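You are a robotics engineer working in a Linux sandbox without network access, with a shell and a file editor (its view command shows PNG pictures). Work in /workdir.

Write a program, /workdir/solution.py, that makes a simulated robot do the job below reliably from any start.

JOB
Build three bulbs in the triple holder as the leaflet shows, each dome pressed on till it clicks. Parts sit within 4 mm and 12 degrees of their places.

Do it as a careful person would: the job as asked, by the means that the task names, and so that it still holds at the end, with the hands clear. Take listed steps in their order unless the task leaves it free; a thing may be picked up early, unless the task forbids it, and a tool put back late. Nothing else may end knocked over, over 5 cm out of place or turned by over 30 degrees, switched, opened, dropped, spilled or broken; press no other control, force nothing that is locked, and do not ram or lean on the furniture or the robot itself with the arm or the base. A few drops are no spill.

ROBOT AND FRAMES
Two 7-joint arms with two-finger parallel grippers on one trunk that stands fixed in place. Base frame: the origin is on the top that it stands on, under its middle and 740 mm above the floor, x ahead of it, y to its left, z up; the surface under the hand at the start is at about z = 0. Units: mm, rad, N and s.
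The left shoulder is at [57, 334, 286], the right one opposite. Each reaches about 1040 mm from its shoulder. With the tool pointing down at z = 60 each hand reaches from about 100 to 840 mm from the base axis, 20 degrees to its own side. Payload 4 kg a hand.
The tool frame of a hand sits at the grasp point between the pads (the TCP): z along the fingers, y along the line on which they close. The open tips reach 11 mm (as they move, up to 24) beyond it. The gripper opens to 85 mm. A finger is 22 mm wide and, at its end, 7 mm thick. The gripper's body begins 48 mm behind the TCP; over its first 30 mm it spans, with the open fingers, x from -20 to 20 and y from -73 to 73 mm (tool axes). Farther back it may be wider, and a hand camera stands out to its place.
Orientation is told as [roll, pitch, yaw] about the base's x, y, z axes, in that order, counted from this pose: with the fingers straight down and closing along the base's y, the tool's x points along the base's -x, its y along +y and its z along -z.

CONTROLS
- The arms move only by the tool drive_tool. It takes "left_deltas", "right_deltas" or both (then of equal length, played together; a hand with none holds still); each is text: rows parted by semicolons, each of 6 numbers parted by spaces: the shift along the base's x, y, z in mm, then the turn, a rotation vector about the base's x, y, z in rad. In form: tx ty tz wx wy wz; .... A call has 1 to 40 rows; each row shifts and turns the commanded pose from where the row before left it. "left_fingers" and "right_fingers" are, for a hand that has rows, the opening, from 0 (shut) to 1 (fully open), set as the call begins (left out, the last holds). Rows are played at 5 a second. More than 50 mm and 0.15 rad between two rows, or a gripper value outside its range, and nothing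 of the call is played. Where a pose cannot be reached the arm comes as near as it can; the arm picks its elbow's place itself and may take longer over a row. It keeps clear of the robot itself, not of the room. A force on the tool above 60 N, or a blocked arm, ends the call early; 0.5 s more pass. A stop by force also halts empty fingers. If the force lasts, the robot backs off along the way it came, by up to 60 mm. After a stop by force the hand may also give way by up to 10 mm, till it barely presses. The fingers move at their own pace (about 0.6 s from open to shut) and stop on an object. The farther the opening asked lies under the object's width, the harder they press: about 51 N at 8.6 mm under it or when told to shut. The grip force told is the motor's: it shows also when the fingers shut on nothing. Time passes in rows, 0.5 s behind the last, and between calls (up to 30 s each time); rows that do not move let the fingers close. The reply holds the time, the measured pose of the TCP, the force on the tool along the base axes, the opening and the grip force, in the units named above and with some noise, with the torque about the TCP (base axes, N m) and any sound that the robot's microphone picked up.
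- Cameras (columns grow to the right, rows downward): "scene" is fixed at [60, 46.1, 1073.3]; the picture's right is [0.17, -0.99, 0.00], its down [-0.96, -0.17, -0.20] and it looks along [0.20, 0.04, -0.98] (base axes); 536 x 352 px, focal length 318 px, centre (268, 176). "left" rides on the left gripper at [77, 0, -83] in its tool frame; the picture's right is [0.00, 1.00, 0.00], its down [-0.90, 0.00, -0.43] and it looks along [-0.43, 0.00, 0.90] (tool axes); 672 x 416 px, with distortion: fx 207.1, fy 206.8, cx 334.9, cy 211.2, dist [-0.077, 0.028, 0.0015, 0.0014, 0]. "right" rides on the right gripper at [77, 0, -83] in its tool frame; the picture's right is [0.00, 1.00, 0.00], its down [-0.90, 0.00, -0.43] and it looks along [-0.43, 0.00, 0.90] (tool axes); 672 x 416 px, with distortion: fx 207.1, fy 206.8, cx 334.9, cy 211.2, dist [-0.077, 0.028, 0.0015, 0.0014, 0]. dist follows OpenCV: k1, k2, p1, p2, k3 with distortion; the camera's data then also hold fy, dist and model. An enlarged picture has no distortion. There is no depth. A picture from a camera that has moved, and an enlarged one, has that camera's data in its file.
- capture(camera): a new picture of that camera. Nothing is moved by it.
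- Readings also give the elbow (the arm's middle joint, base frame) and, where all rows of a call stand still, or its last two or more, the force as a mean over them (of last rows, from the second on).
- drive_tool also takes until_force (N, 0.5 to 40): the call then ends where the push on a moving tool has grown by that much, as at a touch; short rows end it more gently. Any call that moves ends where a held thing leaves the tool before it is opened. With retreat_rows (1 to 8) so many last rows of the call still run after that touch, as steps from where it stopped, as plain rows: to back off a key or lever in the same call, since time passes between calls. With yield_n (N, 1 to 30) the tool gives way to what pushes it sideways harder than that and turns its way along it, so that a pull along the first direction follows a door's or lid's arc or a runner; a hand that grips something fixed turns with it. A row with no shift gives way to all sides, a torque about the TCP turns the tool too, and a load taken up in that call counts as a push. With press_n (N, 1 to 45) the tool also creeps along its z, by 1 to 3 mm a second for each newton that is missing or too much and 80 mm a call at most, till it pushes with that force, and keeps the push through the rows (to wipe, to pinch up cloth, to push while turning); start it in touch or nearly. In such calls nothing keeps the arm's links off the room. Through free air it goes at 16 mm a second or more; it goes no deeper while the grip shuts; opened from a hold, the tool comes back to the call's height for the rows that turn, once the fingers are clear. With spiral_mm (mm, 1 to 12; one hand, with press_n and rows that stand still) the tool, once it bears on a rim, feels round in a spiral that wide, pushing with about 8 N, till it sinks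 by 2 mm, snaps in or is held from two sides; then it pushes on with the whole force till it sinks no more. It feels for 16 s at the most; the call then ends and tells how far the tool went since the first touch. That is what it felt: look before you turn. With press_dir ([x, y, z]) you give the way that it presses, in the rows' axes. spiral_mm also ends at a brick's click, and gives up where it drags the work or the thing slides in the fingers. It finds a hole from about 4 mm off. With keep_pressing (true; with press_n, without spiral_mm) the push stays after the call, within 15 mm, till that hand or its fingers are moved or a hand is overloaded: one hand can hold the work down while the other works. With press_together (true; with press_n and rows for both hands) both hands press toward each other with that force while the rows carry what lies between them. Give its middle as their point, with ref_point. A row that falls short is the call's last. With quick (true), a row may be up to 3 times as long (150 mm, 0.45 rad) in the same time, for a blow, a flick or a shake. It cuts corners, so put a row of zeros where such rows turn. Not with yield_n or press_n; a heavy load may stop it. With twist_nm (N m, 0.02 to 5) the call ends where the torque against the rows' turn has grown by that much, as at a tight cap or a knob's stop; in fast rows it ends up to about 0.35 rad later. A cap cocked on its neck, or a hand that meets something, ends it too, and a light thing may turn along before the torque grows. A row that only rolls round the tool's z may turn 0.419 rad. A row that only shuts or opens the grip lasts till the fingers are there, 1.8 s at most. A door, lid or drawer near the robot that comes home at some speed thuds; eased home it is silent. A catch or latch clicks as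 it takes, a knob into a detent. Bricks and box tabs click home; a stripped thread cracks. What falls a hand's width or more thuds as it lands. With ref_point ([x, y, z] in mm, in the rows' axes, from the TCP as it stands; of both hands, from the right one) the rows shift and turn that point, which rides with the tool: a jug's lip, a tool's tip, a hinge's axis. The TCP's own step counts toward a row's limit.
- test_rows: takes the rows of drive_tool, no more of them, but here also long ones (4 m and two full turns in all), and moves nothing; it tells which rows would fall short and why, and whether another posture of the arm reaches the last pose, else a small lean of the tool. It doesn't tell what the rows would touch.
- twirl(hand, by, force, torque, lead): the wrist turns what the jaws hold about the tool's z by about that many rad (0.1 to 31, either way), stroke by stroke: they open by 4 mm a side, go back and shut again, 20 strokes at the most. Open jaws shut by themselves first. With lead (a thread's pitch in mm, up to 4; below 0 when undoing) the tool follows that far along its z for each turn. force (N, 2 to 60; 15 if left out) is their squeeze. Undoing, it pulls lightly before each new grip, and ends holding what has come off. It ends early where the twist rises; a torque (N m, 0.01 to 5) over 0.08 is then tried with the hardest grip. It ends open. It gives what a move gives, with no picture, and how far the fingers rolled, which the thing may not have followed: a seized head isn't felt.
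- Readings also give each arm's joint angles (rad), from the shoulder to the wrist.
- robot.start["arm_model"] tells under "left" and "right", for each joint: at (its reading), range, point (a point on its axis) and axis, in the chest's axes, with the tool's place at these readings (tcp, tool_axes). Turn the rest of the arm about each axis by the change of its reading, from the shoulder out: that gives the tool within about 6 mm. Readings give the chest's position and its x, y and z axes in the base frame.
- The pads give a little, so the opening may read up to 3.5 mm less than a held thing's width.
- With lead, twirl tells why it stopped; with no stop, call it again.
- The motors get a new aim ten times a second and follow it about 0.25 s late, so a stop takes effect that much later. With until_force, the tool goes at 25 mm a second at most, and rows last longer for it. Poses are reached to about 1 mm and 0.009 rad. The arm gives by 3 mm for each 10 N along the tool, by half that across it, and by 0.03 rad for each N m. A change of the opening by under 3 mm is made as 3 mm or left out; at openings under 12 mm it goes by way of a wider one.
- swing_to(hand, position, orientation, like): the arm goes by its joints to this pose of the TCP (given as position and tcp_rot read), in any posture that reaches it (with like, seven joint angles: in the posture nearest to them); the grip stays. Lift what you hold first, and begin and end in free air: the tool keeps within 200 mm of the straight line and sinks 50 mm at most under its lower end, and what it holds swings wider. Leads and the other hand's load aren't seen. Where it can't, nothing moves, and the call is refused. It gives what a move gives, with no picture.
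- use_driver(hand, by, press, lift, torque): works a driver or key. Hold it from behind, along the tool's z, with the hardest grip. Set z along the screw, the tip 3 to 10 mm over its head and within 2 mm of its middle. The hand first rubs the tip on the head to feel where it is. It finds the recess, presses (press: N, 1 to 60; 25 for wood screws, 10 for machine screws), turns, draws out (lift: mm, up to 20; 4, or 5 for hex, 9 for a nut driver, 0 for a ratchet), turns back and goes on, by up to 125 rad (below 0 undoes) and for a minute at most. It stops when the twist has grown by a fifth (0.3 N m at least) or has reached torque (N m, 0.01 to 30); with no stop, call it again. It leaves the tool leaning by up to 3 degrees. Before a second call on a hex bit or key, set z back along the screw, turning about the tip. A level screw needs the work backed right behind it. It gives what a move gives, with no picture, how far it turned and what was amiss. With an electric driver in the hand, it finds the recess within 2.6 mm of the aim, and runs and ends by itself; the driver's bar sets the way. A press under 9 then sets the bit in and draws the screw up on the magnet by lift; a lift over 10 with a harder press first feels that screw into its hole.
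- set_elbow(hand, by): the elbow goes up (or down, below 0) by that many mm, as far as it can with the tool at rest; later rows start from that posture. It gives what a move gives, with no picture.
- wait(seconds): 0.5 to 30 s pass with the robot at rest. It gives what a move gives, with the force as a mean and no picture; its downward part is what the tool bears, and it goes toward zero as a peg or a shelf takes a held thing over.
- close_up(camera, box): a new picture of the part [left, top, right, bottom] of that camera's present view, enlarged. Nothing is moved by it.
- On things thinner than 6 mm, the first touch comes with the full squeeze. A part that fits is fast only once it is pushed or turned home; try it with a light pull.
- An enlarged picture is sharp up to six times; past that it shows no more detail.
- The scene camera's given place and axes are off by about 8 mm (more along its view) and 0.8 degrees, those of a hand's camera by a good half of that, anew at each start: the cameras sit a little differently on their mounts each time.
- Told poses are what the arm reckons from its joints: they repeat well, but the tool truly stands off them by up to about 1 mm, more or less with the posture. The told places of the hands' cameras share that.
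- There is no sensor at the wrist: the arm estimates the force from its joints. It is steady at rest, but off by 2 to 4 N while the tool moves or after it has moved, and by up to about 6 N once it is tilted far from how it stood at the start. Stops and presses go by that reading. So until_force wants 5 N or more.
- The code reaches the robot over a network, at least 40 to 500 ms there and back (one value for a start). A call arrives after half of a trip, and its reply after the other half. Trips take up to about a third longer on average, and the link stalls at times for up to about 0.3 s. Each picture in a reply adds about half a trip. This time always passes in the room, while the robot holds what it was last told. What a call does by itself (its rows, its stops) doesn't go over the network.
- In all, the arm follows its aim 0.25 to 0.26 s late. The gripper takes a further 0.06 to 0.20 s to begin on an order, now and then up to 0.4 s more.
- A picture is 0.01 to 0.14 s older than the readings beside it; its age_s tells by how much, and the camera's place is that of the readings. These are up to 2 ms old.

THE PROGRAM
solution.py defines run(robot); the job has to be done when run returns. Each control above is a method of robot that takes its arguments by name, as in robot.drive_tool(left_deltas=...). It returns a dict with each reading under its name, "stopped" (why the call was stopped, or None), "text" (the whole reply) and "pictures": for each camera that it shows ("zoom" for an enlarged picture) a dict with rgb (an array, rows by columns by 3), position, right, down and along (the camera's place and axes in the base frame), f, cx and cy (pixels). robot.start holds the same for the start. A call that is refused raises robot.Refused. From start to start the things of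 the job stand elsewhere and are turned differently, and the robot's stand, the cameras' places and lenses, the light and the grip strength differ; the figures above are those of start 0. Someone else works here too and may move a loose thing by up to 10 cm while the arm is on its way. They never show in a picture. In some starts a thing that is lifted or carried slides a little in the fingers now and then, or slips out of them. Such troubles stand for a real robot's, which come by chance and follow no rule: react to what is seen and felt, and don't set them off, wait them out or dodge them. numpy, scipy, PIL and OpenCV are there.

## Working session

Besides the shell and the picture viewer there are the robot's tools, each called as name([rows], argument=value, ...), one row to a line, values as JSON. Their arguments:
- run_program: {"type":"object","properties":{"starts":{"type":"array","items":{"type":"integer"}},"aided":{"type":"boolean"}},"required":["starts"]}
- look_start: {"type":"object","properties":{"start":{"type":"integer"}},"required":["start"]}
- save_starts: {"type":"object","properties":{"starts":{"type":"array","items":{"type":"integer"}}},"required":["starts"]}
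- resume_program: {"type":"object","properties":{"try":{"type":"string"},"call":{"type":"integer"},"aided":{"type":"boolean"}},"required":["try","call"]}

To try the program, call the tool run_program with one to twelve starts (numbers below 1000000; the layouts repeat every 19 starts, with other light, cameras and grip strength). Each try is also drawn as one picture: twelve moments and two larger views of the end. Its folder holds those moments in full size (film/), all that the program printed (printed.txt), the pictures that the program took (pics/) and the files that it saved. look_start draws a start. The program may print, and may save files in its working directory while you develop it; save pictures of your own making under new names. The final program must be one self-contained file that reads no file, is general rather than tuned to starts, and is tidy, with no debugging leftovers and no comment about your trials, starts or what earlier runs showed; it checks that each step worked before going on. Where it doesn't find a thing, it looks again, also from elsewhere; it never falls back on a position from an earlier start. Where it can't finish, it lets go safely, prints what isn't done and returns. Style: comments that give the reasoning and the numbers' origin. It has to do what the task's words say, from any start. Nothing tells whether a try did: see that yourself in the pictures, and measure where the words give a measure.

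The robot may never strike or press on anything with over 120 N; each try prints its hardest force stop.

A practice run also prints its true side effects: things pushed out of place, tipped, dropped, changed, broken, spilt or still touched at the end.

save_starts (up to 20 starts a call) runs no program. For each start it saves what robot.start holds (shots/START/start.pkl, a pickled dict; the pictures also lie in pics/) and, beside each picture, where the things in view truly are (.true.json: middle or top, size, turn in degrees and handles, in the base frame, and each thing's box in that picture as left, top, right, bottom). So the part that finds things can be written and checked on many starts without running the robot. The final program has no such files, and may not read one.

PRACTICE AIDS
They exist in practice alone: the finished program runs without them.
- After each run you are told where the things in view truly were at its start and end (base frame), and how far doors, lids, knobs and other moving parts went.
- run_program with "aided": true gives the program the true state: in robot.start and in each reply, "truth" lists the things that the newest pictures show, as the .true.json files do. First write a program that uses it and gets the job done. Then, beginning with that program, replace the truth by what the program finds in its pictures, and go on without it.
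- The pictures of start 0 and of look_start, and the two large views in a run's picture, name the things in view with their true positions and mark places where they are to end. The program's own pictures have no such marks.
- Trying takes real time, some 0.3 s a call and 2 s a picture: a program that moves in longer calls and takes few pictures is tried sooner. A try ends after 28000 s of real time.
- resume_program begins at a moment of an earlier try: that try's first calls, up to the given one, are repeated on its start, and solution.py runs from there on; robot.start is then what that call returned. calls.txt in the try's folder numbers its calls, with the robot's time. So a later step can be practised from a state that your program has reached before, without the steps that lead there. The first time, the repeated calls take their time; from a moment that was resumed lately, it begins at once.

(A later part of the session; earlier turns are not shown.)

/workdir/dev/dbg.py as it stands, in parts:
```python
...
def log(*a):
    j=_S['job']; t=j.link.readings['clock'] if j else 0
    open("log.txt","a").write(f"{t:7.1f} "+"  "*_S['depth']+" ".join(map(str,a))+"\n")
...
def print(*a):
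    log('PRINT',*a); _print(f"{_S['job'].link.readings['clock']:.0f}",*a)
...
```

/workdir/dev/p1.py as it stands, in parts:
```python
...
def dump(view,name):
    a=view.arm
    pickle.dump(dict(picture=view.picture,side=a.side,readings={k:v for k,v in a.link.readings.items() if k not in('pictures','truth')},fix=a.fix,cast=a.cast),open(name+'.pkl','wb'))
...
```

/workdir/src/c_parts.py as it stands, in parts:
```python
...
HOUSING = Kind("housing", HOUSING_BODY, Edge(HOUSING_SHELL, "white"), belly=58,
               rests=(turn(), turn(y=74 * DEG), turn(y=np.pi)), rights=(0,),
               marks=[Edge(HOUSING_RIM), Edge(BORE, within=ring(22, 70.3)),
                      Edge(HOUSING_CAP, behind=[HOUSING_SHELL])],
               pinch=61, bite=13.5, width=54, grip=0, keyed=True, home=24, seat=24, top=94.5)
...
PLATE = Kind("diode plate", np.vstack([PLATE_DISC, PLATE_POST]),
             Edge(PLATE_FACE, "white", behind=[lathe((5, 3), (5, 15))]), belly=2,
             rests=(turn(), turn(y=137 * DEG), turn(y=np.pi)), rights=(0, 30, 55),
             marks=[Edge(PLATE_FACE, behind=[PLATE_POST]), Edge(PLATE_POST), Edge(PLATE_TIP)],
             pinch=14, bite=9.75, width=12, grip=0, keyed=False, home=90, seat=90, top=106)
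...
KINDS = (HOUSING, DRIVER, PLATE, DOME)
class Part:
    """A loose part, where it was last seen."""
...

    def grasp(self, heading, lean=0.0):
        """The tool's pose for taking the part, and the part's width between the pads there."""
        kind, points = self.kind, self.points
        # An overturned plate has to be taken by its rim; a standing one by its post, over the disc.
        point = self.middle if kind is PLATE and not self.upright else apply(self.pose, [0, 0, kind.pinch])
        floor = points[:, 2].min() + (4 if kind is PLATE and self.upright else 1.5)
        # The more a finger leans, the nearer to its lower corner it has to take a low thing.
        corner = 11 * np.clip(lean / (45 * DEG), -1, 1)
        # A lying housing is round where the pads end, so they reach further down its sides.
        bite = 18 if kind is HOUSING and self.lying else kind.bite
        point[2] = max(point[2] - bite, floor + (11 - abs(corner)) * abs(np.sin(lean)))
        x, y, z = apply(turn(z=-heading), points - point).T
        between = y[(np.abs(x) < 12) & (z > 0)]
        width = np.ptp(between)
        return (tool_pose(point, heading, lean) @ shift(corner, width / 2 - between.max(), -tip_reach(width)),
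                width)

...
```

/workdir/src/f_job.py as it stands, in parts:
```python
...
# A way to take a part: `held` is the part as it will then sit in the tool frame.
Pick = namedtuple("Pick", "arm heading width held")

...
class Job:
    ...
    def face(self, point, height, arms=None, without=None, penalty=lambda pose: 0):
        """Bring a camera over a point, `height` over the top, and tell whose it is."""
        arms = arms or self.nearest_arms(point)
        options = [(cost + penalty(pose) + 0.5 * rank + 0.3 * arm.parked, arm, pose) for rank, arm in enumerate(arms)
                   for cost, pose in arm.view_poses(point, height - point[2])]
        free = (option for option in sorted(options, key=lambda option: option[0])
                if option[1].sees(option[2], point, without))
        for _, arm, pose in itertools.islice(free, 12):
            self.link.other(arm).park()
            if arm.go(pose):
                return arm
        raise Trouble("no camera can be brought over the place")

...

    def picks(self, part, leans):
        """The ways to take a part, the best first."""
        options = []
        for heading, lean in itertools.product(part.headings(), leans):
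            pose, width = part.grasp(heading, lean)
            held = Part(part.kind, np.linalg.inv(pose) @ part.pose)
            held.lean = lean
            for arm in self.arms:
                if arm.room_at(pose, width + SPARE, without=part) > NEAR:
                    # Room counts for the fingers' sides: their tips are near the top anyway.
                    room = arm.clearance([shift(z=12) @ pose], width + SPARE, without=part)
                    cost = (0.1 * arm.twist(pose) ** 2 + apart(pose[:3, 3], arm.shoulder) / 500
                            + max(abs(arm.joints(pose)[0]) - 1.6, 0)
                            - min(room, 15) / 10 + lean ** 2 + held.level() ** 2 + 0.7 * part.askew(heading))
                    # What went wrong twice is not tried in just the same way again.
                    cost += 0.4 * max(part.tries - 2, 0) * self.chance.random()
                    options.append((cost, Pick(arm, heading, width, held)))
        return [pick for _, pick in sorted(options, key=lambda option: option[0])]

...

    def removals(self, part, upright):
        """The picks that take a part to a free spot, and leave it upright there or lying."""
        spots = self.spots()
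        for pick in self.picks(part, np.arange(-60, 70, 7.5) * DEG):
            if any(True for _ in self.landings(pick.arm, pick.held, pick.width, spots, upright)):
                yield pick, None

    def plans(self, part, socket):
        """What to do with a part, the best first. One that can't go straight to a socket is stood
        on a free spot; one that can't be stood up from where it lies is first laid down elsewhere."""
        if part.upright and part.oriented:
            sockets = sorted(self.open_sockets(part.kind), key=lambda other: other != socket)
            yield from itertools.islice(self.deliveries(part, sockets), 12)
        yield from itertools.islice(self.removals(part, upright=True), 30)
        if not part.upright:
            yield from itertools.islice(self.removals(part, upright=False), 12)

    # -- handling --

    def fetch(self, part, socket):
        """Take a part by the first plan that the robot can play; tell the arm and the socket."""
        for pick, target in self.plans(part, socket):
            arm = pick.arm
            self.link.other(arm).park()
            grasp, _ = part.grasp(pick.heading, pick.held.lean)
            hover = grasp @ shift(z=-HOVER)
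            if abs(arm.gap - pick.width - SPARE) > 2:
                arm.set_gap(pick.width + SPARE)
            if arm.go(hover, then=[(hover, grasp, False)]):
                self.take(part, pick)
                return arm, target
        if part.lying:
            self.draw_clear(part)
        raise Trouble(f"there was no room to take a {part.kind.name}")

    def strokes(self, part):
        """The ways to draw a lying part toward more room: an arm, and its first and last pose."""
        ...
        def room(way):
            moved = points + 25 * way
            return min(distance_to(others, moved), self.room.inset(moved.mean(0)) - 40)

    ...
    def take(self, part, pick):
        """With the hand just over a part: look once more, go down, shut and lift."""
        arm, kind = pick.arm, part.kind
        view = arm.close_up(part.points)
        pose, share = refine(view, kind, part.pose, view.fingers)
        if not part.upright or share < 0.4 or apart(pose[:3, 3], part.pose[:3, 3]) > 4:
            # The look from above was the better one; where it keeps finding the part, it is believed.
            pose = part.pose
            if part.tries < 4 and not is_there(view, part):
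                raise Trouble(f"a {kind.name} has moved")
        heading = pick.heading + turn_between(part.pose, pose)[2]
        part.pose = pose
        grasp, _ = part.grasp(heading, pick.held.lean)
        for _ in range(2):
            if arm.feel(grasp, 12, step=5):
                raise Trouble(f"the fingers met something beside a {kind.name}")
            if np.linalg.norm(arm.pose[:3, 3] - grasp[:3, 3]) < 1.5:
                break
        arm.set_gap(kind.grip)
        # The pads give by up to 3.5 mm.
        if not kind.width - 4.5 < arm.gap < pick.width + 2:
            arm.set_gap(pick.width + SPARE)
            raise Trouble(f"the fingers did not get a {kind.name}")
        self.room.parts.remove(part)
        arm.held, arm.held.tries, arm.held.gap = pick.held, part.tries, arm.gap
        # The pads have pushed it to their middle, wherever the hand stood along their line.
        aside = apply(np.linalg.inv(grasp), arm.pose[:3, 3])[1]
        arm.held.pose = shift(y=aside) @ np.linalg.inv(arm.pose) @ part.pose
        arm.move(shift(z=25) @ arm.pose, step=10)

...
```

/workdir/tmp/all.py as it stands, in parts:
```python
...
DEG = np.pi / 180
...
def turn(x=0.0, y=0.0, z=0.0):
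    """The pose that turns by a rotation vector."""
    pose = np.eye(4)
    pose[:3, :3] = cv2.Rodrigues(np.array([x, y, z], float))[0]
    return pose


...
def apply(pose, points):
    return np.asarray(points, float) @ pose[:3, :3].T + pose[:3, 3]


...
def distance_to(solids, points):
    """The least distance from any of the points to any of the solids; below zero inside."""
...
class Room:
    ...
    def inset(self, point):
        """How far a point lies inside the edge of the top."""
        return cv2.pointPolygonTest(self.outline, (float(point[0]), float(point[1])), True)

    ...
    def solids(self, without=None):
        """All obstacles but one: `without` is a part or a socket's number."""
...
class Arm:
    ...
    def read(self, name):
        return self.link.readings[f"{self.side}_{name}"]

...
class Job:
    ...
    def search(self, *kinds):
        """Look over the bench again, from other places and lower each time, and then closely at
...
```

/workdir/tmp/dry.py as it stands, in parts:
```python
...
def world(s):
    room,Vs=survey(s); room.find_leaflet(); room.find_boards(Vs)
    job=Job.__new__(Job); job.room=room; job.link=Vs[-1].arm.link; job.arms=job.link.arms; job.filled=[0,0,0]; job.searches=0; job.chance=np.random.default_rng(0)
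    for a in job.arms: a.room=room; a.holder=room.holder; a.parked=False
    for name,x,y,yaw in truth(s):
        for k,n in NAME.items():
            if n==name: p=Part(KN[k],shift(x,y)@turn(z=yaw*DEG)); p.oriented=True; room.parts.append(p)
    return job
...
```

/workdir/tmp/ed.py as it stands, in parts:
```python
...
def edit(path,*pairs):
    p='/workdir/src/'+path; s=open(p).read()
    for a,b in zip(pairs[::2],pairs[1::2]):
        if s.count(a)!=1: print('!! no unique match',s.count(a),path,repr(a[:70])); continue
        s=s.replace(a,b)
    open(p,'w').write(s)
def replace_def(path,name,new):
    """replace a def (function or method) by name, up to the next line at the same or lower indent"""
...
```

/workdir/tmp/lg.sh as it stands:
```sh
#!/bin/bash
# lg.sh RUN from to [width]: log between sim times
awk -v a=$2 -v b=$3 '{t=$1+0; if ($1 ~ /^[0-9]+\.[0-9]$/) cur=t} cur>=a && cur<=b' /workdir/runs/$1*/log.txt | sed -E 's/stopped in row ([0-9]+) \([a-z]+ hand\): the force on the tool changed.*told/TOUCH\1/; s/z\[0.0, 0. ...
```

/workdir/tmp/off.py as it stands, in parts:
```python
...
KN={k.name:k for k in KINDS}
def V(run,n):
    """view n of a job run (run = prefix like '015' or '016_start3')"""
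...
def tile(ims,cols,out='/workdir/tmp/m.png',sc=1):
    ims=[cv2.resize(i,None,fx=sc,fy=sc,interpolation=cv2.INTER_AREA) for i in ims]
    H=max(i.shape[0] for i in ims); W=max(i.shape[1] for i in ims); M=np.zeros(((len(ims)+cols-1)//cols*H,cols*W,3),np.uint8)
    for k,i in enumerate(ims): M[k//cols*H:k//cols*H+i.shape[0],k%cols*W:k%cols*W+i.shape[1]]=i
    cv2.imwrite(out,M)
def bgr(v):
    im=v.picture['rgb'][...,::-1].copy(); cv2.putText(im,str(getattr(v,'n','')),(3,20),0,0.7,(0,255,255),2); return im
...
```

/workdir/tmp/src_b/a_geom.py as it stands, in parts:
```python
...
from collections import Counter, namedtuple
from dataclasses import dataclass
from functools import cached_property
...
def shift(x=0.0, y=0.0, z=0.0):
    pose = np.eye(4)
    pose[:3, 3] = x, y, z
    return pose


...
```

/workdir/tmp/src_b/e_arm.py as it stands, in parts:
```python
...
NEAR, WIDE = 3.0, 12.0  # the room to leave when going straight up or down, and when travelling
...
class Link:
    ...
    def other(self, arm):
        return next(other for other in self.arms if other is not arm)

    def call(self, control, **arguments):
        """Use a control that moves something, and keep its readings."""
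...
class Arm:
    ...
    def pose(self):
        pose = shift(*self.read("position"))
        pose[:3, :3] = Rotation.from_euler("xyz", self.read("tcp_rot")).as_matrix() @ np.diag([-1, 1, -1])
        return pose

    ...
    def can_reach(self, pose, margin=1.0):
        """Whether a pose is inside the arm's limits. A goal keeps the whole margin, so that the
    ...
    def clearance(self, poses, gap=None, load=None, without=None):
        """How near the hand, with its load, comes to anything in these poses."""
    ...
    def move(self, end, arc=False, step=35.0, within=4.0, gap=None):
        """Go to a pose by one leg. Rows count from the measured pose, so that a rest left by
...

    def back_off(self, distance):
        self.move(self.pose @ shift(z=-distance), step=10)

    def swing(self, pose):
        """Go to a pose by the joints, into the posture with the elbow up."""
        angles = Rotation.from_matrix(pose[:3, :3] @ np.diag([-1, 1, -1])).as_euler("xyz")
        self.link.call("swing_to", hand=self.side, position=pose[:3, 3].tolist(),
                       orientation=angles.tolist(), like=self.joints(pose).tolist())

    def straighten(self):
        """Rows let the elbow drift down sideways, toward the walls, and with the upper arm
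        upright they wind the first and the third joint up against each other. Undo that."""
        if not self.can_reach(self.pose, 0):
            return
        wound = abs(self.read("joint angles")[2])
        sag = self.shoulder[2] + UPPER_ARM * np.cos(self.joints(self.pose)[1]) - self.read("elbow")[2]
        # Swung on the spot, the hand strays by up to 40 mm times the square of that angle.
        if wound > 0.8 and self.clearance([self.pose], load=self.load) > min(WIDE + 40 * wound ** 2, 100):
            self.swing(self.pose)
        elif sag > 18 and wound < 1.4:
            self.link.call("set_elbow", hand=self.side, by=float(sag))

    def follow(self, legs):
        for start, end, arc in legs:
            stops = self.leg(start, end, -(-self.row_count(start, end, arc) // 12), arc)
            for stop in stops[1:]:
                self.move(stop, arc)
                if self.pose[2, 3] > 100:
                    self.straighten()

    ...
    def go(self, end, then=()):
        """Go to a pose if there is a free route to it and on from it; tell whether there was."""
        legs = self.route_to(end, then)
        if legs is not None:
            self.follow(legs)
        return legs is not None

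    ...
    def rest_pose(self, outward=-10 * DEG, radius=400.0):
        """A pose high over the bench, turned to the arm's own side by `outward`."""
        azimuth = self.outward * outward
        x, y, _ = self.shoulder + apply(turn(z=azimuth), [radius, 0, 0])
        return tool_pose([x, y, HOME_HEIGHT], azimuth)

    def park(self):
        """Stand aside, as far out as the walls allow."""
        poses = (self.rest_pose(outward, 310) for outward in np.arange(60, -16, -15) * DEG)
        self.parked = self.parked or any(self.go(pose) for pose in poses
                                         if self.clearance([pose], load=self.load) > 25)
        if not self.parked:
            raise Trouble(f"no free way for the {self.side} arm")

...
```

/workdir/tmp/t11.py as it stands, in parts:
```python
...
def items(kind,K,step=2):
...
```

```bash
cd /workdir && cat tmp/off.py; cat tmp/t29.py; cat tmp/mkres.py; tmp/lg.sh 035_start102 640 662 200 | grep -v "^ *[0-9.]* *\. " | head -40
```

```text
import glob,pickle,json,types,time,sys,os
src=''.join(open(f).read() for f in sorted(glob.glob('/workdir/src/[a-z]_*.py')))
exec(compile(src,'/workdir/tmp/all.py','exec')); open('/workdir/tmp/all.py','w').write(src)
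np.set_printoptions(precision=2,suppress=True,linewidth=170)
EXTRA={0:[('lamp driver',185,-191,170)],1:[('diode plate',131,-651,0)],5:[('lamp driver',111,-398,-18)],8:[('lamp driver',86,-419,-176)],15:[('lamp driver',122,-441,7),('housing board',205,159,-63)],17:[('diode plate',126,-470,0)]}
def truth(s):
    s%=19; th={}
    for c in('scene','left','right'):
        for t in json.load(open(f'/workdir/shots/{s}/pics/000_{c}.true.json'))['things']: th[(t['name'],*t['centre'][:2])]=t['yaw']
    return [(*k,v) for k,v in th.items()]+EXTRA.get(s,[])
NAME={'housing':'bulb housing','driver':'lamp driver','diode plate':'diode plate','dome':'bulb dome'}
def rundir(s): return glob.glob(f'/workdir/runs/01[234]_start{s}')[0]
def load(f,room=None,fix=None):
    d=pickle.load(open(f,'rb'))
    rd=dict(d['readings']); rd['pictures']={'left':d['picture'],'right':d['picture']}
    link=Link(types.SimpleNamespace(start=rd),room or Room()); arm=[a for a in link.arms if a.side==d['side']][0]
    arm.cast=d['cast']; arm.fix=d['fix'] if fix is None else fix
    v=View(d['picture'],arm); v.d=d; return v
def overlay(v,sets,sc=1,col=(255,0,255),im=None):
    if im is None: im=cv2.resize(v.picture['rgb'],None,fx=sc,fy=sc,interpolation=cv2.INTER_CUBIC)[...,::-1].copy()
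    for P in sets:
        P=P[v.depth(P)>5]
        if len(P)<3: continue
        uv=v.pixels(P); uv=uv[hull_of(uv)]
        cv2.polylines(im,[np.round(((uv+.5)*sc-.5)*16).astype(np.int32)],True,col,1,cv2.LINE_AA,4)
    return im
def survey(s):
    room=Room(); R=rundir(s)
    V=[load(f,room) for f in sorted(glob.glob(R+'/start_*.pkl'))+sorted(glob.glob(R+'/sv*.pkl'))]
    for v in V: room.add_floor(v)
    return room,V
KN={k.name:k for k in KINDS}
def V(run,n):
    """view n of a job run (run = prefix like '015' or '016_start3')"""
    R=glob.glob(f'/workdir/runs/{run}*')[0] if '_' not in run else f'/workdir/runs/{run}'
    d=pickle.load(open(f'{R}/v{n:03d}.pkl','rb')); d['picture']['rgb']=cv2.imdecode(d['picture'].pop('png'),1)[...,::-1].copy()
    room=Room(); r=d['room']; room.outline=r['outline']; room.leaflet=r['leaflet'] and Solid(*r['leaflet']); room.boards=[Solid(*b) for b in r['boards']]
    room.holder=r['holder']; room.built=r['built']; room.parts=[Part(KN[k],p) for k,p in r['parts']]
    rd=dict(d['readings']); rd['pictures']={'left':d['picture'],'right':d['picture']}
    link=Link(types.SimpleNamespace(start=rd),room); arm=[a for a in link.arms if a.side==d['side']][0]
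    arm.cast=d['cast']; arm.fix=d['fix']; arm.holder=d['holder']
    if d['held']: arm.held=Part(KN[d['held'][0]],d['held'][1])
    v=View(d['picture'],arm); v.d=d; v.room=room; v.n=n; return v
def tile(ims,cols,out='/workdir/tmp/m.png',sc=1):
    ims=[cv2.resize(i,None,fx=sc,fy=sc,interpolation=cv2.INTER_AREA) for i in ims]
    H=max(i.shape[0] for i in ims); W=max(i.shape[1] for i in ims); M=np.zeros(((len(ims)+cols-1)//cols*H,cols*W,3),np.uint8)
    for k,i in enumerate(ims): M[k//cols*H:k//cols*H+i.shape[0],k%cols*W:k%cols*W+i.shape[1]]=i
    cv2.imwrite(out,M)
def bgr(v):
    im=v.picture['rgb'][...,::-1].copy(); cv2.putText(im,str(getattr(v,'n','')),(3,20),0,0.7,(0,255,255),2); return im
def marks(v,edges,pose,im,sc=1,col=(255,0,255)):
    for e in edges:
        pr=lambda p:v.pixels(apply(pose,p)); P,N=trace(e,pr,128)
        for uv,s in zip(pr(P),v.shows(pr(P))):
            if s: cv2.circle(im,tuple(np.round(((uv+.5)*sc-.5)*16).astype(int).tolist()),10,col,-1,cv2.LINE_AA,4)
    return im
import sys; args=sys.argv[1:]; sys.argv=sys.argv[:1]
exec(open('/workdir/tmp/dry.py').read().split("if __name__")[0])
ims=[]; W={}
for f_ in sorted(glob.glob(f'/workdir/tmp/none_{args[0]}_*.pkl')):
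    s,filled,built,parts=pickle.load(open(f_,'rb'))
    if s not in W: W[s]=world(s)
    job=W[s]; room=job.room; job.filled=filled; room.built=built; room.parts=[Part(KN[k],p) for k,p in parts]; part=room.parts[-1]
    pl=next(job.plans(part,0),None); npk=len(job.picks(part,np.arange(-60,70,7.5)*DEG))
    print(os.path.basename(f_),npk,[(a.side,round(np.degrees(bearing(l[:3,3]-f[:3,3])))) for a,f,l in job.strokes(part)][:4],flush=True)
    im=np.zeros((400,400,3),np.uint8); c=part.middle[:2]
    P=lambda pts:np.round(np.c_[200-(pts[:,1]-c[1])*1.3,200-(pts[:,0]-c[0])*1.3]).astype(np.int32)
    for so in room.solids(part): cv2.polylines(im,[cv2.convexHull(P(solid_points(so)))],True,(0,255,0) if so.top<25 else (255,255,0),1)
    for piece in ([HOUSING_CAP,HOUSING_CUP,HOUSING_LIP] if part.kind is HOUSING else [part.kind.body]): cv2.polylines(im,[cv2.convexHull(P(apply(part.pose,piece)))],True,(255,255,255),1)
    cv2.putText(im,f'{s} {c.round()} {npk} {pl is not None}',(3,20),0,.6,(0,255,255),1); ims.append(im)
tile(ims,4)
# mkres.py RUN VIEW f0 f1 f2 [extra dev files]: build solution.py that resumes the job from the state at that view
exec(open('/workdir/tmp/off.py').read())
import base64,zlib,subprocess
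run,n=sys.argv[1],int(sys.argv[2]); filled=list(map(int,sys.argv[3:6]))
v=V(run,n); r=v.d['room']; arms={}
for k in range(n+1):
    d=pickle.load(open(f'/workdir/runs/{run}/v{k:03d}.pkl','rb')); arms[d['side']]=dict(fix=d['fix'],holder=d['holder'],cast=d['cast'])
k=n
while any(a['holder'] is None for a in arms.values()):
    k+=1; d=pickle.load(open(f'/workdir/runs/{run}/v{k:03d}.pkl','rb')); arms[d['side']]=dict(fix=d['fix'],holder=d['holder'],cast=d['cast'])
room=Room()
for k in range(9):
    w=V(run,k); w.arm.fix=arms[w.arm.side]['fix']; room.add_floor(w)
st=dict(room=r,green=np.packbits(room.green),arms=arms,filled=filled)
blob=base64.b64encode(zlib.compress(pickle.dumps(st))).decode()
open('/workdir/dev/res.py','w').write(f'''
import base64,zlib
def _restore(robot):
    st=pickle.loads(zlib.decompress(base64.b64decode("{blob}")))
    robot.start['pictures']={{s:robot.capture(camera=s)['pictures'][s] for s in SHOULDERS}}
    job=Job(robot); room=job.room; r=st['room']; KN={{k.name:k for k in KINDS}}
    room.green=np.unpackbits(st['green'])[:room.green.size].reshape(room.green.shape)>0
    room.outline=r['outline']; room.leaflet=Solid(*r['leaflet']); room.boards=[Solid(*b) for b in r['boards']]
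    room.holder=r['holder']; room.built=r['built']; room.parts=[Part(KN[k],p) for k,p in r['parts']]; job.filled=st['filled']
    for p in room.parts: p.trust=0.3
    for a in job.arms: a.__dict__.update(st['arms'][a.side])
    return job
def _scenario(job): job.build()
def run(robot):
    job=_restore(robot)
    try: _scenario(job)
    except Trouble as t: print('Stopped',t)
    except Exception: log(traceback.format_exc()); raise
    job.clear_away(); print('filled',job.filled)
''')
subprocess.run(['/workdir/build.sh','dev/res.py']+sys.argv[6:])
t=v.d['readings']['clock']; print('clock',t,[l.strip() for l in open(f'/workdir/runs/{run}/calls.txt') if l[0].isdigit() and abs(float(l.split()[1])-t)<0.6])
  640.2     -> right
  640.2   V100 right f 207
  640.2   TRUTH [('driv', 298, -369, 8)]
  640.2   note_parts (V100)
  640.2     -> None 
                    <driver [ 294.7 -356.4    8. ] yaw 101 zz 0.00 s1.00 t1.69 o1>
                    <diode plate [ 357.7 -339.9    2. ] yaw -0 zz 1.00 s0.99 t1.55 o1>
                    <diode plate [ 434.5 -310.     2. ] yaw 0 zz 1.00 s1.00 t0.73 o1> cpu0.4
  640.2 next_pair driver
  640.2   -> (<driver [ 294.7 -356.4    8. ] yaw 101 zz 0.00 s1.00 t1.69 o1>, 0)
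  640.2 inspect <driver [ 294.7 -356.4    8. ] yaw 101 zz 0.00 s1.00 t1.69 o1>
  640.2   face [294.739, -356.412, 8.0] 215.00
  642.4     -> right
  642.4   V101 right f 541
  642.4   V102 right f 207
  642.4   TRUTH [('driv', 298, -369, 8)]
  642.4   note_parts (V101, V102)
  642.4     -> None 
                    <driver [ 294.9 -356.3    8. ] yaw 101 zz 0.00 s1.00 t1.68 o1>
                    <diode plate [ 357.8 -339.8    2. ] yaw -0 zz 1.00 s0.99 t1.54 o1>
                    <diode plate [ 434.4 -310.     2. ] yaw 0 zz 1.00 s1.00 t0.72 o1>
                    <dome [344.5  66.3  11. ] yaw -0 zz 1.00 s0.69 t0.76 o1>
                    <diode plate [ 160.1 -211.8    2. ] yaw 0 zz 1.00 s0.99 t0.70 o1>
                    <dome [386.4 390.3  11. ] yaw 0 zz 1.00 s0.90 t0.66 o1>
                    <dome [170.7 100.3  11. ] yaw 0 zz 1.00 s0.78 t0.58 o1> cpu0.5
  642.4   -> <driver [ 294.9 -356.3    8. ] yaw 101 zz 0.00 s1.00 t1.68 o1>
  642.4 fetch <driver [ 294.9 -356.3    8. ] yaw 101 zz 0.00 s1.00 t1.68 o1> 0
  642.4   draw_clear <driver [ 294.9 -356.3    8. ] yaw 101 zz 0.00 s1.00 t1.68 o1>
  642.4   !! there was no room to take a driver
  642.4 PRINT Trying again: there was no room to take a driver.
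  642.4 recover
  647.9   face [256.7, -289.2, 0.0] 300 (right, left)
  649.2     -> right
  649.2   V103 right f 207
  649.2   TRUTH [('driv', 298, -369, 8)]
  649.2   note_parts (V103)
  649.2     -> None 
                    <driver [ 294.9 -356.3    8. ] yaw 101 zz 0.00 s1.00 t1.68 o1>
                    <diode plate [ 357.8 -339.8    2. ] yaw -0 zz 1.00 s0.99 t1.54 o1>
                    <diode plate [ 434.4 -310.     2. ] yaw 0 zz 1.00 s1.00 t0.72 o1> cpu0.4
```

```bash
cd /workdir && cat tmp/t28.py; sed -n 1,40p tmp/dry.py; cat > tmp/t40.py <<'EOF'
exec(open('/workdir/tmp/off.py').read())
ims=[]
for run,n in (('035_start102',101),('035_start102',102)):
    ims.append(bgr(V(run,n)))
import re
for run in ('035_start104','035_start103'):
    L=[l for l in open(f'/workdir/runs/{run}/log.txt') if re.search(r' V\d+ (left|right) f',l)]
    print(run,[l.split()[1:5:3] for l in L[-12:]])
tile(ims,2)
EOF
python tmp/t40.py
```

```text
# Monte Carlo: lying part rolled against something -> is there a plan?
import sys; args=sys.argv[1:]; sys.argv=sys.argv[:1]
exec(open('/workdir/tmp/dry.py').read().split("if __name__")[0])
kind=KN[args[0]]; N=int(args[1]); stats=Counter()
for s in map(int,args[2:]):
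    job=world(s); room=job.room; rng=np.random.default_rng(s); base=list(room.parts); out=[]
    job.filled=[KINDS.index(kind)]*3; room.built=[KINDS[KINDS.index(kind)-1].top if kind is not HOUSING else 0]*3
    base=[p for p in base if KINDS.index(p.kind)>=KINDS.index(kind)]
    for i in range(N):
        own=[p for p in base if p.kind is kind]; src_=own[rng.integers(len(own))]; room.parts=[p for p in base if p is not src_]
        rest=kind.rests[rng.integers(1,len(kind.rests))] if kind is not HOUSING else kind.rests[1]
        rest=shift(z=-apply(rest,kind.body)[:,2].min())@rest
        a=rng.uniform(0,7); yaw=rng.uniform(0,7); part=None; hit=False
        for d in np.arange(0,rng.uniform(60,150),3):
            p=Part(kind,shift(*src_.pose[:2,3]+d*np.array([np.cos(a),np.sin(a)]))@turn(z=yaw)@shift(*-apply(rest,[0,0,kind.belly])[:2])@rest)
            if distance_to(room.solids(),p.points)<-2 or room.inset(p.middle)<25: hit=True; break
            part=p
        if part is None: continue
        room.parts.append(part); t=time.time()
        if os.environ.get('FAST') and job.picks(part,[0.0]): continue
        pl=next(job.plans(part,0),None)
        if pl is None: pickle.dump((s,job.filled,room.built,[(p.kind.name,p.pose) for p in room.parts]),open(f'/workdir/tmp/none_{kind.name[:2]}_{s}_{i}.pkl','wb')); r='NONE'; out.append(f'NONE{part.middle[:2].round()}y{yaw/DEG:.0f}')
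        else:
            pk=pl[0]; r="up" if any(True for _ in job.landings(pk.arm,pk.held,pk.width,job.spots(),True)) else 'lay'
        stats[r,hit]+=1; stats['tmax']=max(stats['tmax'],round(time.time()-t))
    print(s,out,flush=True)
print(stats)
exec(open('/workdir/tmp/off.py').read())
def world(s):
    room,Vs=survey(s); room.find_leaflet(); room.find_boards(Vs)
    job=Job.__new__(Job); job.room=room; job.link=Vs[-1].arm.link; job.arms=job.link.arms; job.filled=[0,0,0]; job.searches=0; job.chance=np.random.default_rng(0)
    for a in job.arms: a.room=room; a.holder=room.holder; a.parked=False
    for name,x,y,yaw in truth(s):
        for k,n in NAME.items():
            if n==name: p=Part(KN[k],shift(x,y)@turn(z=yaw*DEG)); p.oriented=True; room.parts.append(p)
    return job
if __name__=='__main__':
  for s in map(int,sys.argv[1:]):
    job=world(s); room=job.room; out=[]; t=time.time()
    for kind in KINDS:
        while job.open_sockets(kind):
            job.search=lambda *k:None
            try: part,socket=job.next_pair(kind)
            except Trouble: out.append('MISSING'); job.filled=[KINDS.index(kind)+1]*3; break
            pl=next(job.plans(part,socket),None); tag=f'{kind.name[:2]}'
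            if pl is None: out.append(f'{tag}{part.middle[:2].round()}NONE')
            else:
                (arm,h,w,hh),tg=pl; lean=hh.lean
                out.append(f'{tag}:{arm.side[0]}'+('' if tg is not None else f'>stage{part.middle[:2].round()}l{lean/DEG:.0f}w{w:.0f}'))
                if tg is not None: socket=tg
            room.parts.remove(part); job.filled[socket]+=1; room.built[socket]=kind.top
    print(s,room.holder[:2,3].round(),round(bearing(room.holder[:2,0])/DEG),' '.join(out),round(time.time()-t),flush=True)
035_start104 [['V59', '207'], ['V60', '504'], ['V61', '207'], ['V62', '207'], ['V63', '504'], ['V64', '207'], ['V65', '207'], ['V66', '501'], ['V67', '207'], ['V68', '207'], ['V69', '501'], ['V70', '207']]
035_start103 [['V61', '207'], ['V62', '504'], ['V63', '207'], ['V64', '207'], ['V65', '504'], ['V66', '207'], ['V67', '207'], ['V68', '504'], ['V69', '207'], ['V70', '207'], ['V71', '507'], ['V72', '207']]
```

View /workdir/tmp/m.png

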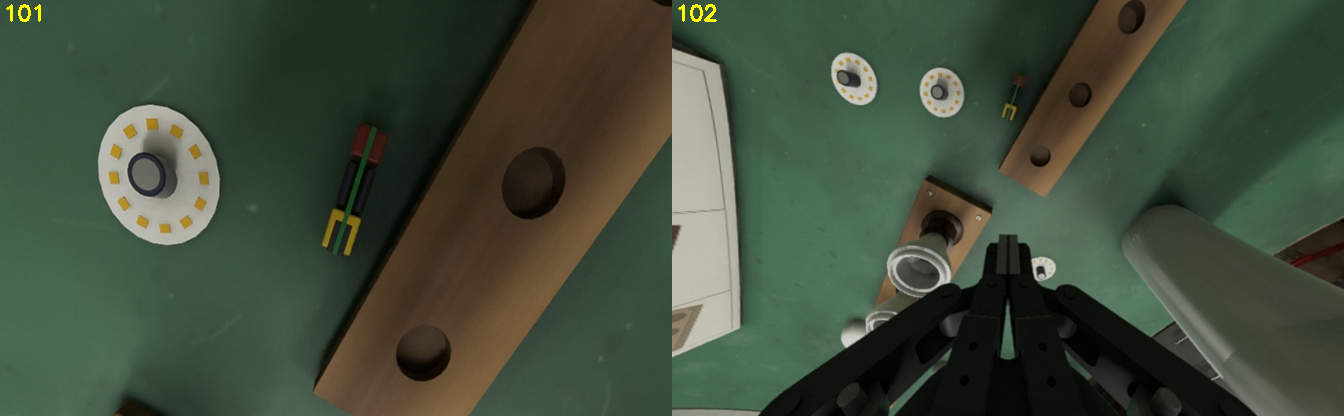

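```bash
cd /workdir && nproc && cp -r src tmp/src_035 && cat > tmp/e1.py <<'EOF'
exec(open('/workdir/tmp/ed.py').read())
replace_def('e_arm.py','back_off','''
    def back_off(self, distance):
        """Draw the hand back along its fingers, or straight up where the arm can't fold that far."""
        back = self.pose @ shift(z=-distance)
        self.move(back if self.can_reach(back, 0) else shift(z=distance) @ self.pose, step=10)
''')
edit('e_arm.py','''        # Swung on the spot, the hand strays by up to 40 mm times the square of that angle.
        if wound > 0.8 and self.clearance([self.pose], load=self.load) > min(WIDE + 40 * wound ** 2, 100):
            self.swing(self.pose)
        elif sag > 18 and wound < 1.4:
            self.link.call("set_elbow", hand=self.side, by=float(sag))
''','''        # Where the robot finds no way to do it, there will be a chance at the next stop.
        with suppress(Trouble):
            # Swung on the spot, the hand strays by up to 40 mm times the square of that angle.
            if wound > 0.8 and self.clearance([self.pose], load=self.load) > min(WIDE + 40 * wound ** 2, 100):
                self.swing(self.pose)
            elif sag > 18 and wound < 1.4:
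                self.link.call("set_elbow", hand=self.side, by=float(sag))
''')
edit('a_geom.py','from dataclasses import dataclass','from contextlib import suppress\nfrom dataclasses import dataclass')
EOF
python tmp/e1.py
grep -h "swing r\|swing l" runs/03[34]_start*/log.txt | wc -l; grep -c "refused" runs/03[345]_start*/log.txt | grep -v ":0"
# distribution of worst q3 per run
for r in runs/03[345]_start*; do python - $r <<'EOF'
import sys,re
m=[(abs(float(x.group(1))),l.split()[0],l.split()[3]) for l in open(sys.argv[1]+'/log.txt') for x in [re.search(r' q3 (\S+)',l)] if x and float(l.split()[0])>25]
print(sys.argv[1][5:],max(m),end='; ')
EOF
done; tmp/lg.sh 035_start105 0 788 150 | grep "\. .* r " | tail -12
```

```text
2
137
runs/035_start105/log.txt:31
033_start28 (0.911, '432.9', 'r'); 033_start42 (1.283, '207.1', 'l'); 033_start44 (1.251, '230.2', 'r'); 033_start45 (1.281, '593.1', 'l'); 033_start47 (1.405, '341.0', 'r'); 033_start48 (1.014, '102.8', 'l'); 033_start49 (1.267, '687.7', 'l'); 033_start50 (1.264, '90.8', 'l'); 034_start51 (1.292, '529.4', 'l'); 034_start52 (1.281, '771.7', 'l'); 034_start54 (1.67, '344.2', 'l'); 034_start56 (1.751, '814.1', 'l'); 034_start57 (1.285, '316.8', 'r'); 034_start58 (1.299, '358.1', 'l'); 034_start59 (1.278, '114.3', 'l'); 034_start60 (1.23, '95.6', 'l'); 034_start62 (1.018, '92.2', 'l'); 034_start65 (1.353, '153.9', 'l'); 034_start72 (1.499, '251.5', 'r'); 034_start74 (1.143, '820.3', 'r'); 035_start101 (1.264, '267.6', 'l'); 035_start102 (1.536, '400.4', 'l'); 035_start103 (1.281, '148.1', 'l'); 035_start104 (0.993, '365.9', 'l'); 035_start105 (2.182, '798.3', 'r'); 035_start106 (1.25, '747.8', 'r');   670.5     . drive r 3  [220.0, 68.7, 55.5] F [1.5, 1.1, -2.2] g 52.4 q3 0.037 ez 630   
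  675.5   . drive r 3  [184.8, 44.9, 129.6] F [0.8, 1.2, 0.2] g 52.4 q3 -0.049 ez 679   
  677.6   . drive r 6  [360.7, 101.4, 129.6] F [1.2, 1.1, -1.1] g 52.4 q3 -0.522 ez 646   
  679.5   . drive r 3  [385.7, 145.6, 42.5] F [0.8, 0.4, 0.0] g 52.4 q3 -0.45 ez 577   
  682.5   . drive r 11 {'until_force': 6} [385.9, 144.4, 29.4] F [0.5, 1.2, 1.8] g 52.4 q3 -0.499 ez 564 stopped in row 11 (right hand): the force on 
  684.1   . drive r 3 {'fingers': 0.77} [385.9, 144.4, 29.3] F [0.6, 1.4, 1.2] g 66.1 q3 -0.499 ez 564   
  685.8   . drive r 5  [375.8, 126.7, 64.4] F [0.5, 1.6, -1.0] g 66.1 q3 -0.468 ez 599   
  687.2     . drive r 1  [367.7, 113.4, 90.0] F [2.3, 1.7, -2.0] g 66.1 q3 -0.332 ez 628   
  691.4     . drive r 11  [324.2, -217.5, 249.3] F [1.0, 1.8, -0.8] g 66.1 q3 0.082 ez 704   
  698.8     . drive r 11  [278.8, -549.7, 410.0] F [-0.1, -0.3, -1.6] g 66.1 q3 -1.286 ez 670   
  700.5     . set_e r 1 {'by': 36.39} [279.1, -549.3, 409.7] F [-0.2, -0.7, -1.6] g 66.1 q3 -1.59 ez 702   
  787.8     . drive r 11  [298.2, -294.7, 132.5] F [0.5, -1.5, -0.2] g 66.1 q3 -1.529 ez 619   
```

```bash
cd /workdir && cat > tmp/e2.py <<'EOF'
exec(open('/workdir/tmp/ed.py').read())
edit('e_arm.py','''    def follow(self, legs):''','''    def unwind(self):
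        """Go out into the open to straighten the arm, if it has found no room for that on its way."""
        if abs(self.read("joint angles")[2]) > 1.4:
            self.go(self.rest_pose())

    def follow(self, legs):''')
edit('f_job.py','''            self.link.other(arm).park()
            if arm.go(pose):
                return arm''','''            self.link.other(arm).park()
            arm.unwind()
            if arm.go(pose):
                return arm''')
edit('c_parts.py','''    def grasp(self, heading, lean=0.0):
        """The tool's pose for taking the part, and the part's width between the pads there."""
        kind, points = self.kind, self.points
        # An overturned plate has to be taken by its rim; a standing one by its post, over the disc.
        point = self.middle if kind is PLATE and not self.upright else apply(self.pose, [0, 0, kind.pinch])
''','''    def grasp(self, heading, lean=0.0, by_foot=False):
        """The tool's pose for taking the part, and the part's width between the pads there."""
        kind, points = self.kind, self.points
        # An overturned plate has to be taken by its rim; a standing one by its post, over the disc.
        along = 7 if by_foot else kind.belly if kind is PLATE and not self.upright else kind.pinch
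        point = apply(self.pose, [0, 0, along])
''')
edit('f_job.py','Pick = namedtuple("Pick", "arm heading width held")','Pick = namedtuple("Pick", "arm heading by_foot width held")',
'''    def picks(self, part, leans):''','''    def picks(self, part, leans, by_foot=False):''',
'''            pose, width = part.grasp(heading, lean)
            held = Part(part.kind, np.linalg.inv(pose) @ part.pose)
            held.lean = lean
''','''            pose, width = part.grasp(heading, lean, by_foot)
            held = Part(part.kind, np.linalg.inv(pose) @ part.pose)
            held.lean = lean
            if by_foot and held.pose[2, 2] < -0.3:
                continue  # the fingers would lean into the rest of it
''',
'Pick(arm, heading, width, held)','Pick(arm, heading, by_foot, width, held)',
'''    def removals(self, part, upright):''','''    def removals(self, part, upright, by_foot=False):''',
'''self.picks(part, np.arange(-60, 70, 7.5) * DEG):''','''self.picks(part, np.arange(-60, 70, 7.5) * DEG, by_foot):''',
'''            yield from itertools.islice(self.removals(part, upright=False), 12)
''','''            yield from itertools.islice(self.removals(part, upright=False), 12)
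        if part.lying and part.kind is not PLATE:
            yield from itertools.islice(self.removals(part, upright=False, by_foot=True), 12)
''',
'''part.grasp(pick.heading, pick.held.lean)''','''part.grasp(pick.heading, pick.held.lean, pick.by_foot)''',
'''part.grasp(heading, pick.held.lean)''','''part.grasp(heading, pick.held.lean, pick.by_foot)''',
'''        # The pads give by up to 3.5 mm.
        if not kind.width - 4.5 < arm.gap < pick.width + 2:''','''        # The pads give by up to 3.5 mm. At its foot a housing has a pin on either side.
        if not min(kind.width, pick.width) - 4.5 < arm.gap < pick.width + (8 if pick.by_foot else 2):''')
EOF
python tmp/e2.py
cat > tmp/t41.py <<'EOF'
# Monte Carlo: lying part rolled against something -> which kind of plan is there?
import sys; args=sys.argv[1:]; sys.argv=sys.argv[:1]
exec(open('/workdir/tmp/dry.py').read().split("if __name__")[0])
kind=KN[args[0]]; N=int(args[1]); stats=Counter()
for s in map(int,args[2:]):
    job=world(s); room=job.room; rng=np.random.default_rng(s); base=list(room.parts); out=[]
    job.filled=[KINDS.index(kind)]*3; room.built=[KINDS[KINDS.index(kind)-1].top if kind is not HOUSING else 0]*3
    base=[p for p in base if KINDS.index(p.kind)>=KINDS.index(kind)]
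    for i in range(N):
        own=[p for p in base if p.kind is kind]; src_=own[rng.integers(len(own))]; room.parts=[p for p in base if p is not src_]
        rest=kind.rests[rng.integers(1,len(kind.rests))] if kind is not HOUSING else kind.rests[1]
        rest=shift(z=-apply(rest,kind.body)[:,2].min())@rest
        a=rng.uniform(0,7); yaw=rng.uniform(0,7); part=None; hit=False
        for d in np.arange(0,rng.uniform(60,150),3):
            p=Part(kind,shift(*src_.pose[:2,3]+d*np.array([np.cos(a),np.sin(a)]))@turn(z=yaw)@shift(*-apply(rest,[0,0,kind.belly])[:2])@rest)
            if distance_to(room.solids(),p.points)<-2 or room.inset(p.middle)<25: hit=True; break
            part=p
        if part is None: continue
        room.parts.append(part); t=time.time()
        if job.picks(part,[0.0]): stats['easy',hit]+=1; continue
        pl=next(job.plans(part,0),None)
        r='NONE' if pl is None else 'foot' if pl[0].by_foot else 'lean'
        if pl is None:
            pickle.dump((s,job.filled,room.built,[(p.kind.name,p.pose) for p in room.parts]),open(f'/workdir/tmp/none_{kind.name[:2]}_{s}_{i}.pkl','wb'))
            r+='+stroke' if any(True for _ in job.strokes(part)) else ''
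        stats[r,hit]+=1; stats['tmax']=max(stats['tmax'],round(time.time()-t))
print(args[0],sorted(stats.items(),key=str))
EOF
rm -f tmp/none_*; (OMP_NUM_THREADS=1 timeout 570 python tmp/t41.py housing 24 $(seq 0 18) &  OMP_NUM_THREADS=1 timeout 570 python tmp/t41.py driver 24 $(seq 0 18); wait)
```

```text
housing [('tmax', 5), (('NONE', False), 2), (('NONE', True), 2), (('NONE+stroke', False), 1), (('NONE+stroke', True), 11), (('easy', False), 137), (('easy', True), 108), (('foot', False), 8), (('foot', True), 34), (('lean', False), 44), (('lean', True), 32)]
```

```bash
cd /workdir && (OMP_NUM_THREADS=1 nohup python tmp/t41.py driver 16 $(seq 0 18) > tmp/t41_driver.txt 2>&1 &) ; OMP_NUM_THREADS=1 python tmp/t29.py ho
```

```text
none_ho_0_14.pkl 0 [('right', 180), ('right', 180), ('left', 180), ('left', 180)]
none_ho_11_4.pkl 0 [('right', 150), ('right', 150), ('left', 150), ('left', 150)]
none_ho_12_7.pkl 0 [('left', -150), ('left', 180), ('right', 150)]
none_ho_15_8.pkl 0 [('left', 120), ('left', 150), ('left', 150), ('left', 90)]
none_ho_17_5.pkl 0 [('left', 180), ('left', 180), ('left', -150), ('left', 150)]
none_ho_18_3.pkl 0 [('right', 90), ('right', 60), ('right', 120), ('right', 120)]
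none_ho_1_11.pkl 0 [('left', -150), ('left', -150), ('left', -120), ('left', -120)]
none_ho_1_19.pkl 0 []
none_ho_3_10.pkl 0 [('left', 0), ('left', 0), ('right', 0), ('right', 0)]
none_ho_4_1.pkl 0 []
none_ho_5_12.pkl 0 []
none_ho_5_18.pkl 0 [('left', 180), ('left', 180), ('right', 180), ('right', 180)]
none_ho_6_22.pkl 0 []
none_ho_9_1.pkl 0 [('right', 90), ('right', 90), ('left', 90), ('left', 90)]
none_ho_9_15.pkl 0 [('right', 60), ('left', 60), ('left', 60), ('right', 30)]
none_ho_9_5.pkl 0 [('left', -60), ('right', -60), ('right', -60), ('left', -30)]
```

View /workdir/tmp/m.png

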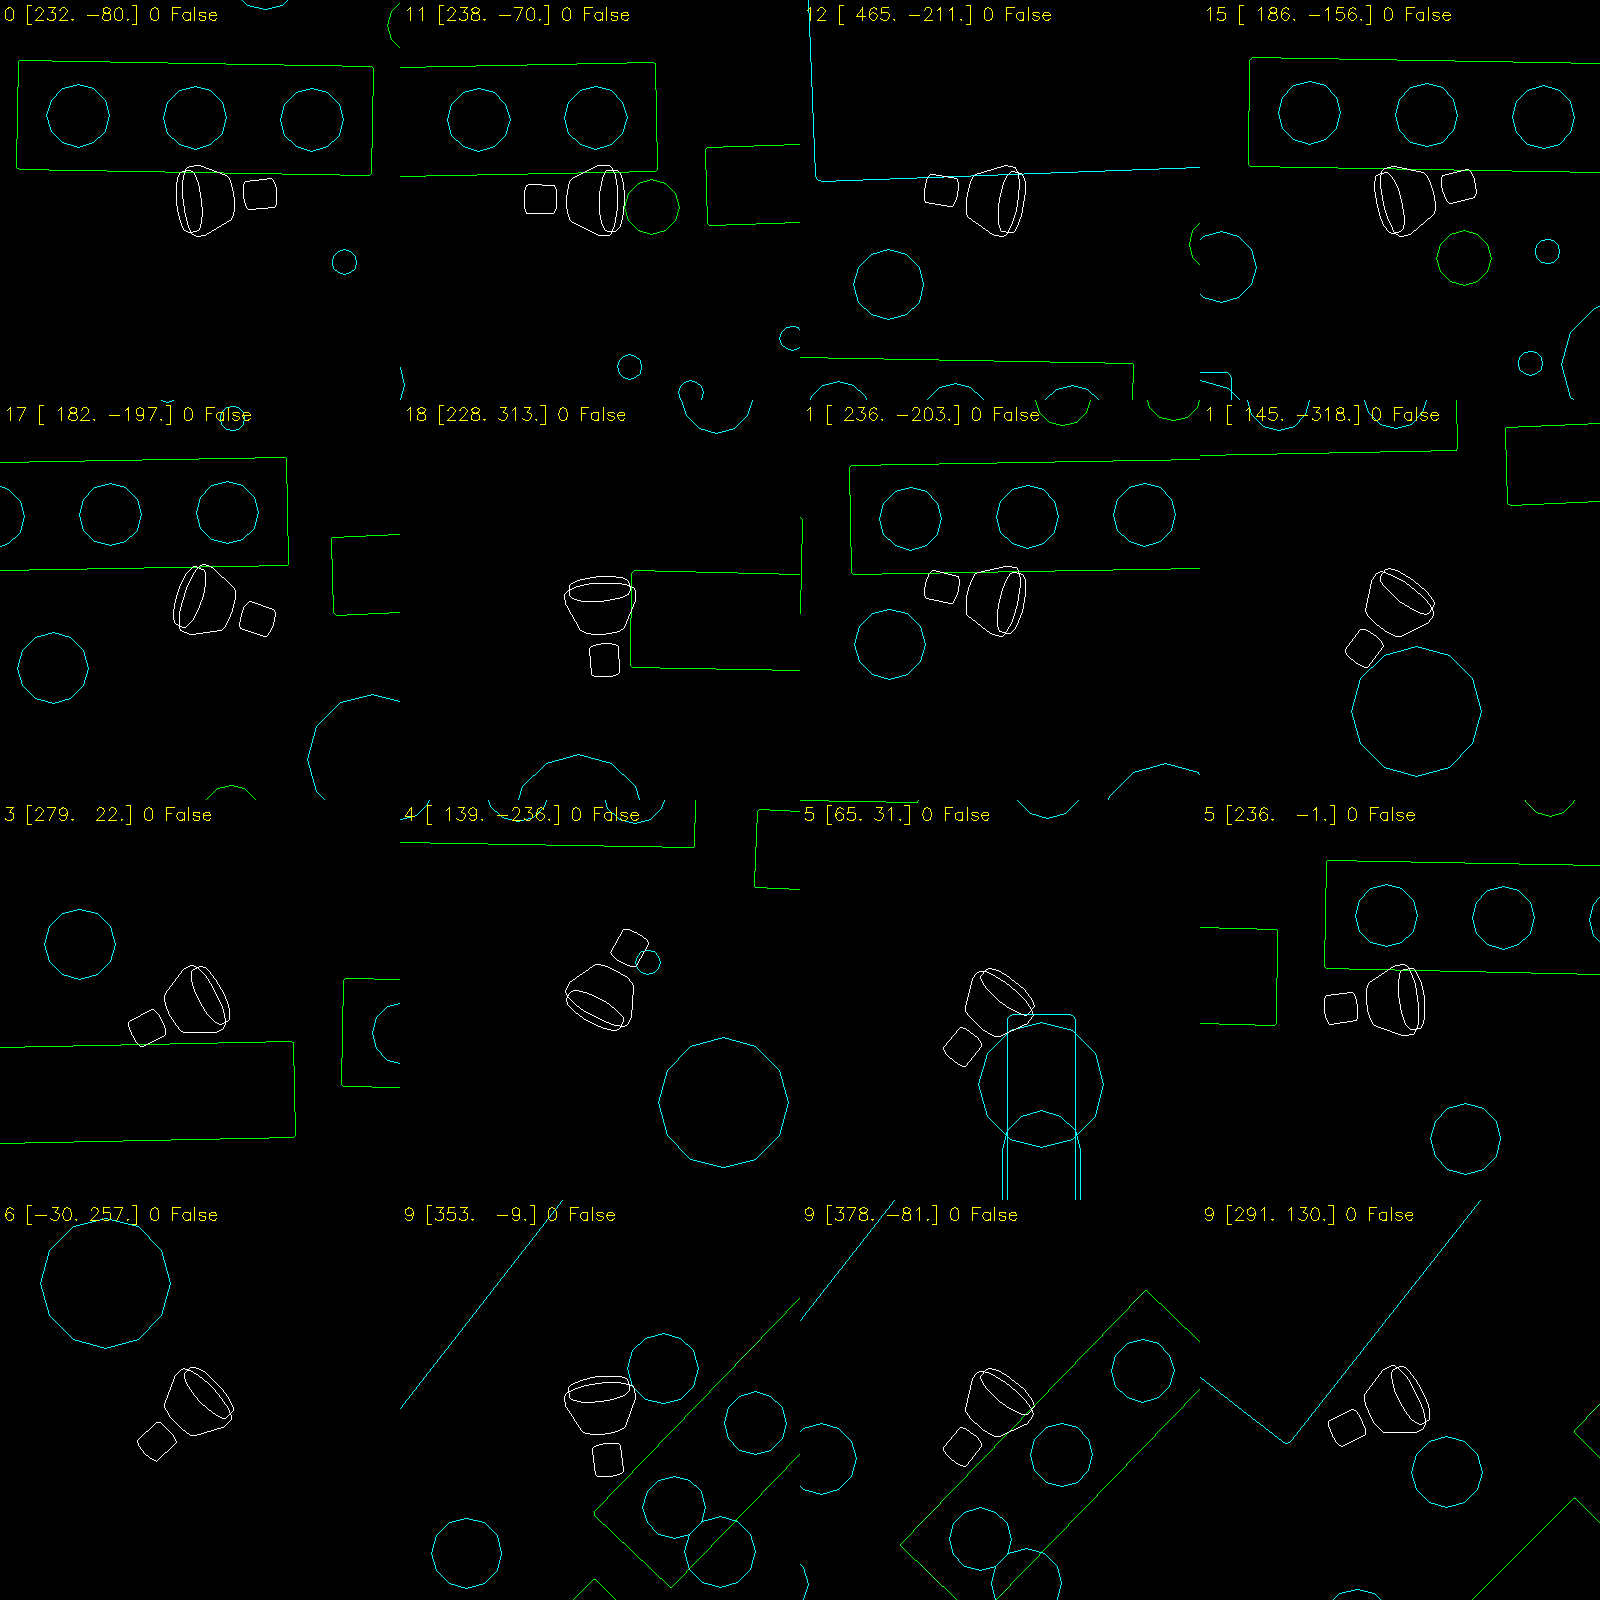

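```bash
cd /workdir && sleep 420; cat tmp/t41_driver.txt; ls tmp/none_dr* | wc -l
```

```text
driver [('tmax', 6), (('NONE', False), 2), (('NONE', True), 24), (('easy', False), 128), (('easy', True), 63), (('foot', False), 7), (('foot', True), 27), (('lean', False), 22), (('lean', True), 23)]
43
```

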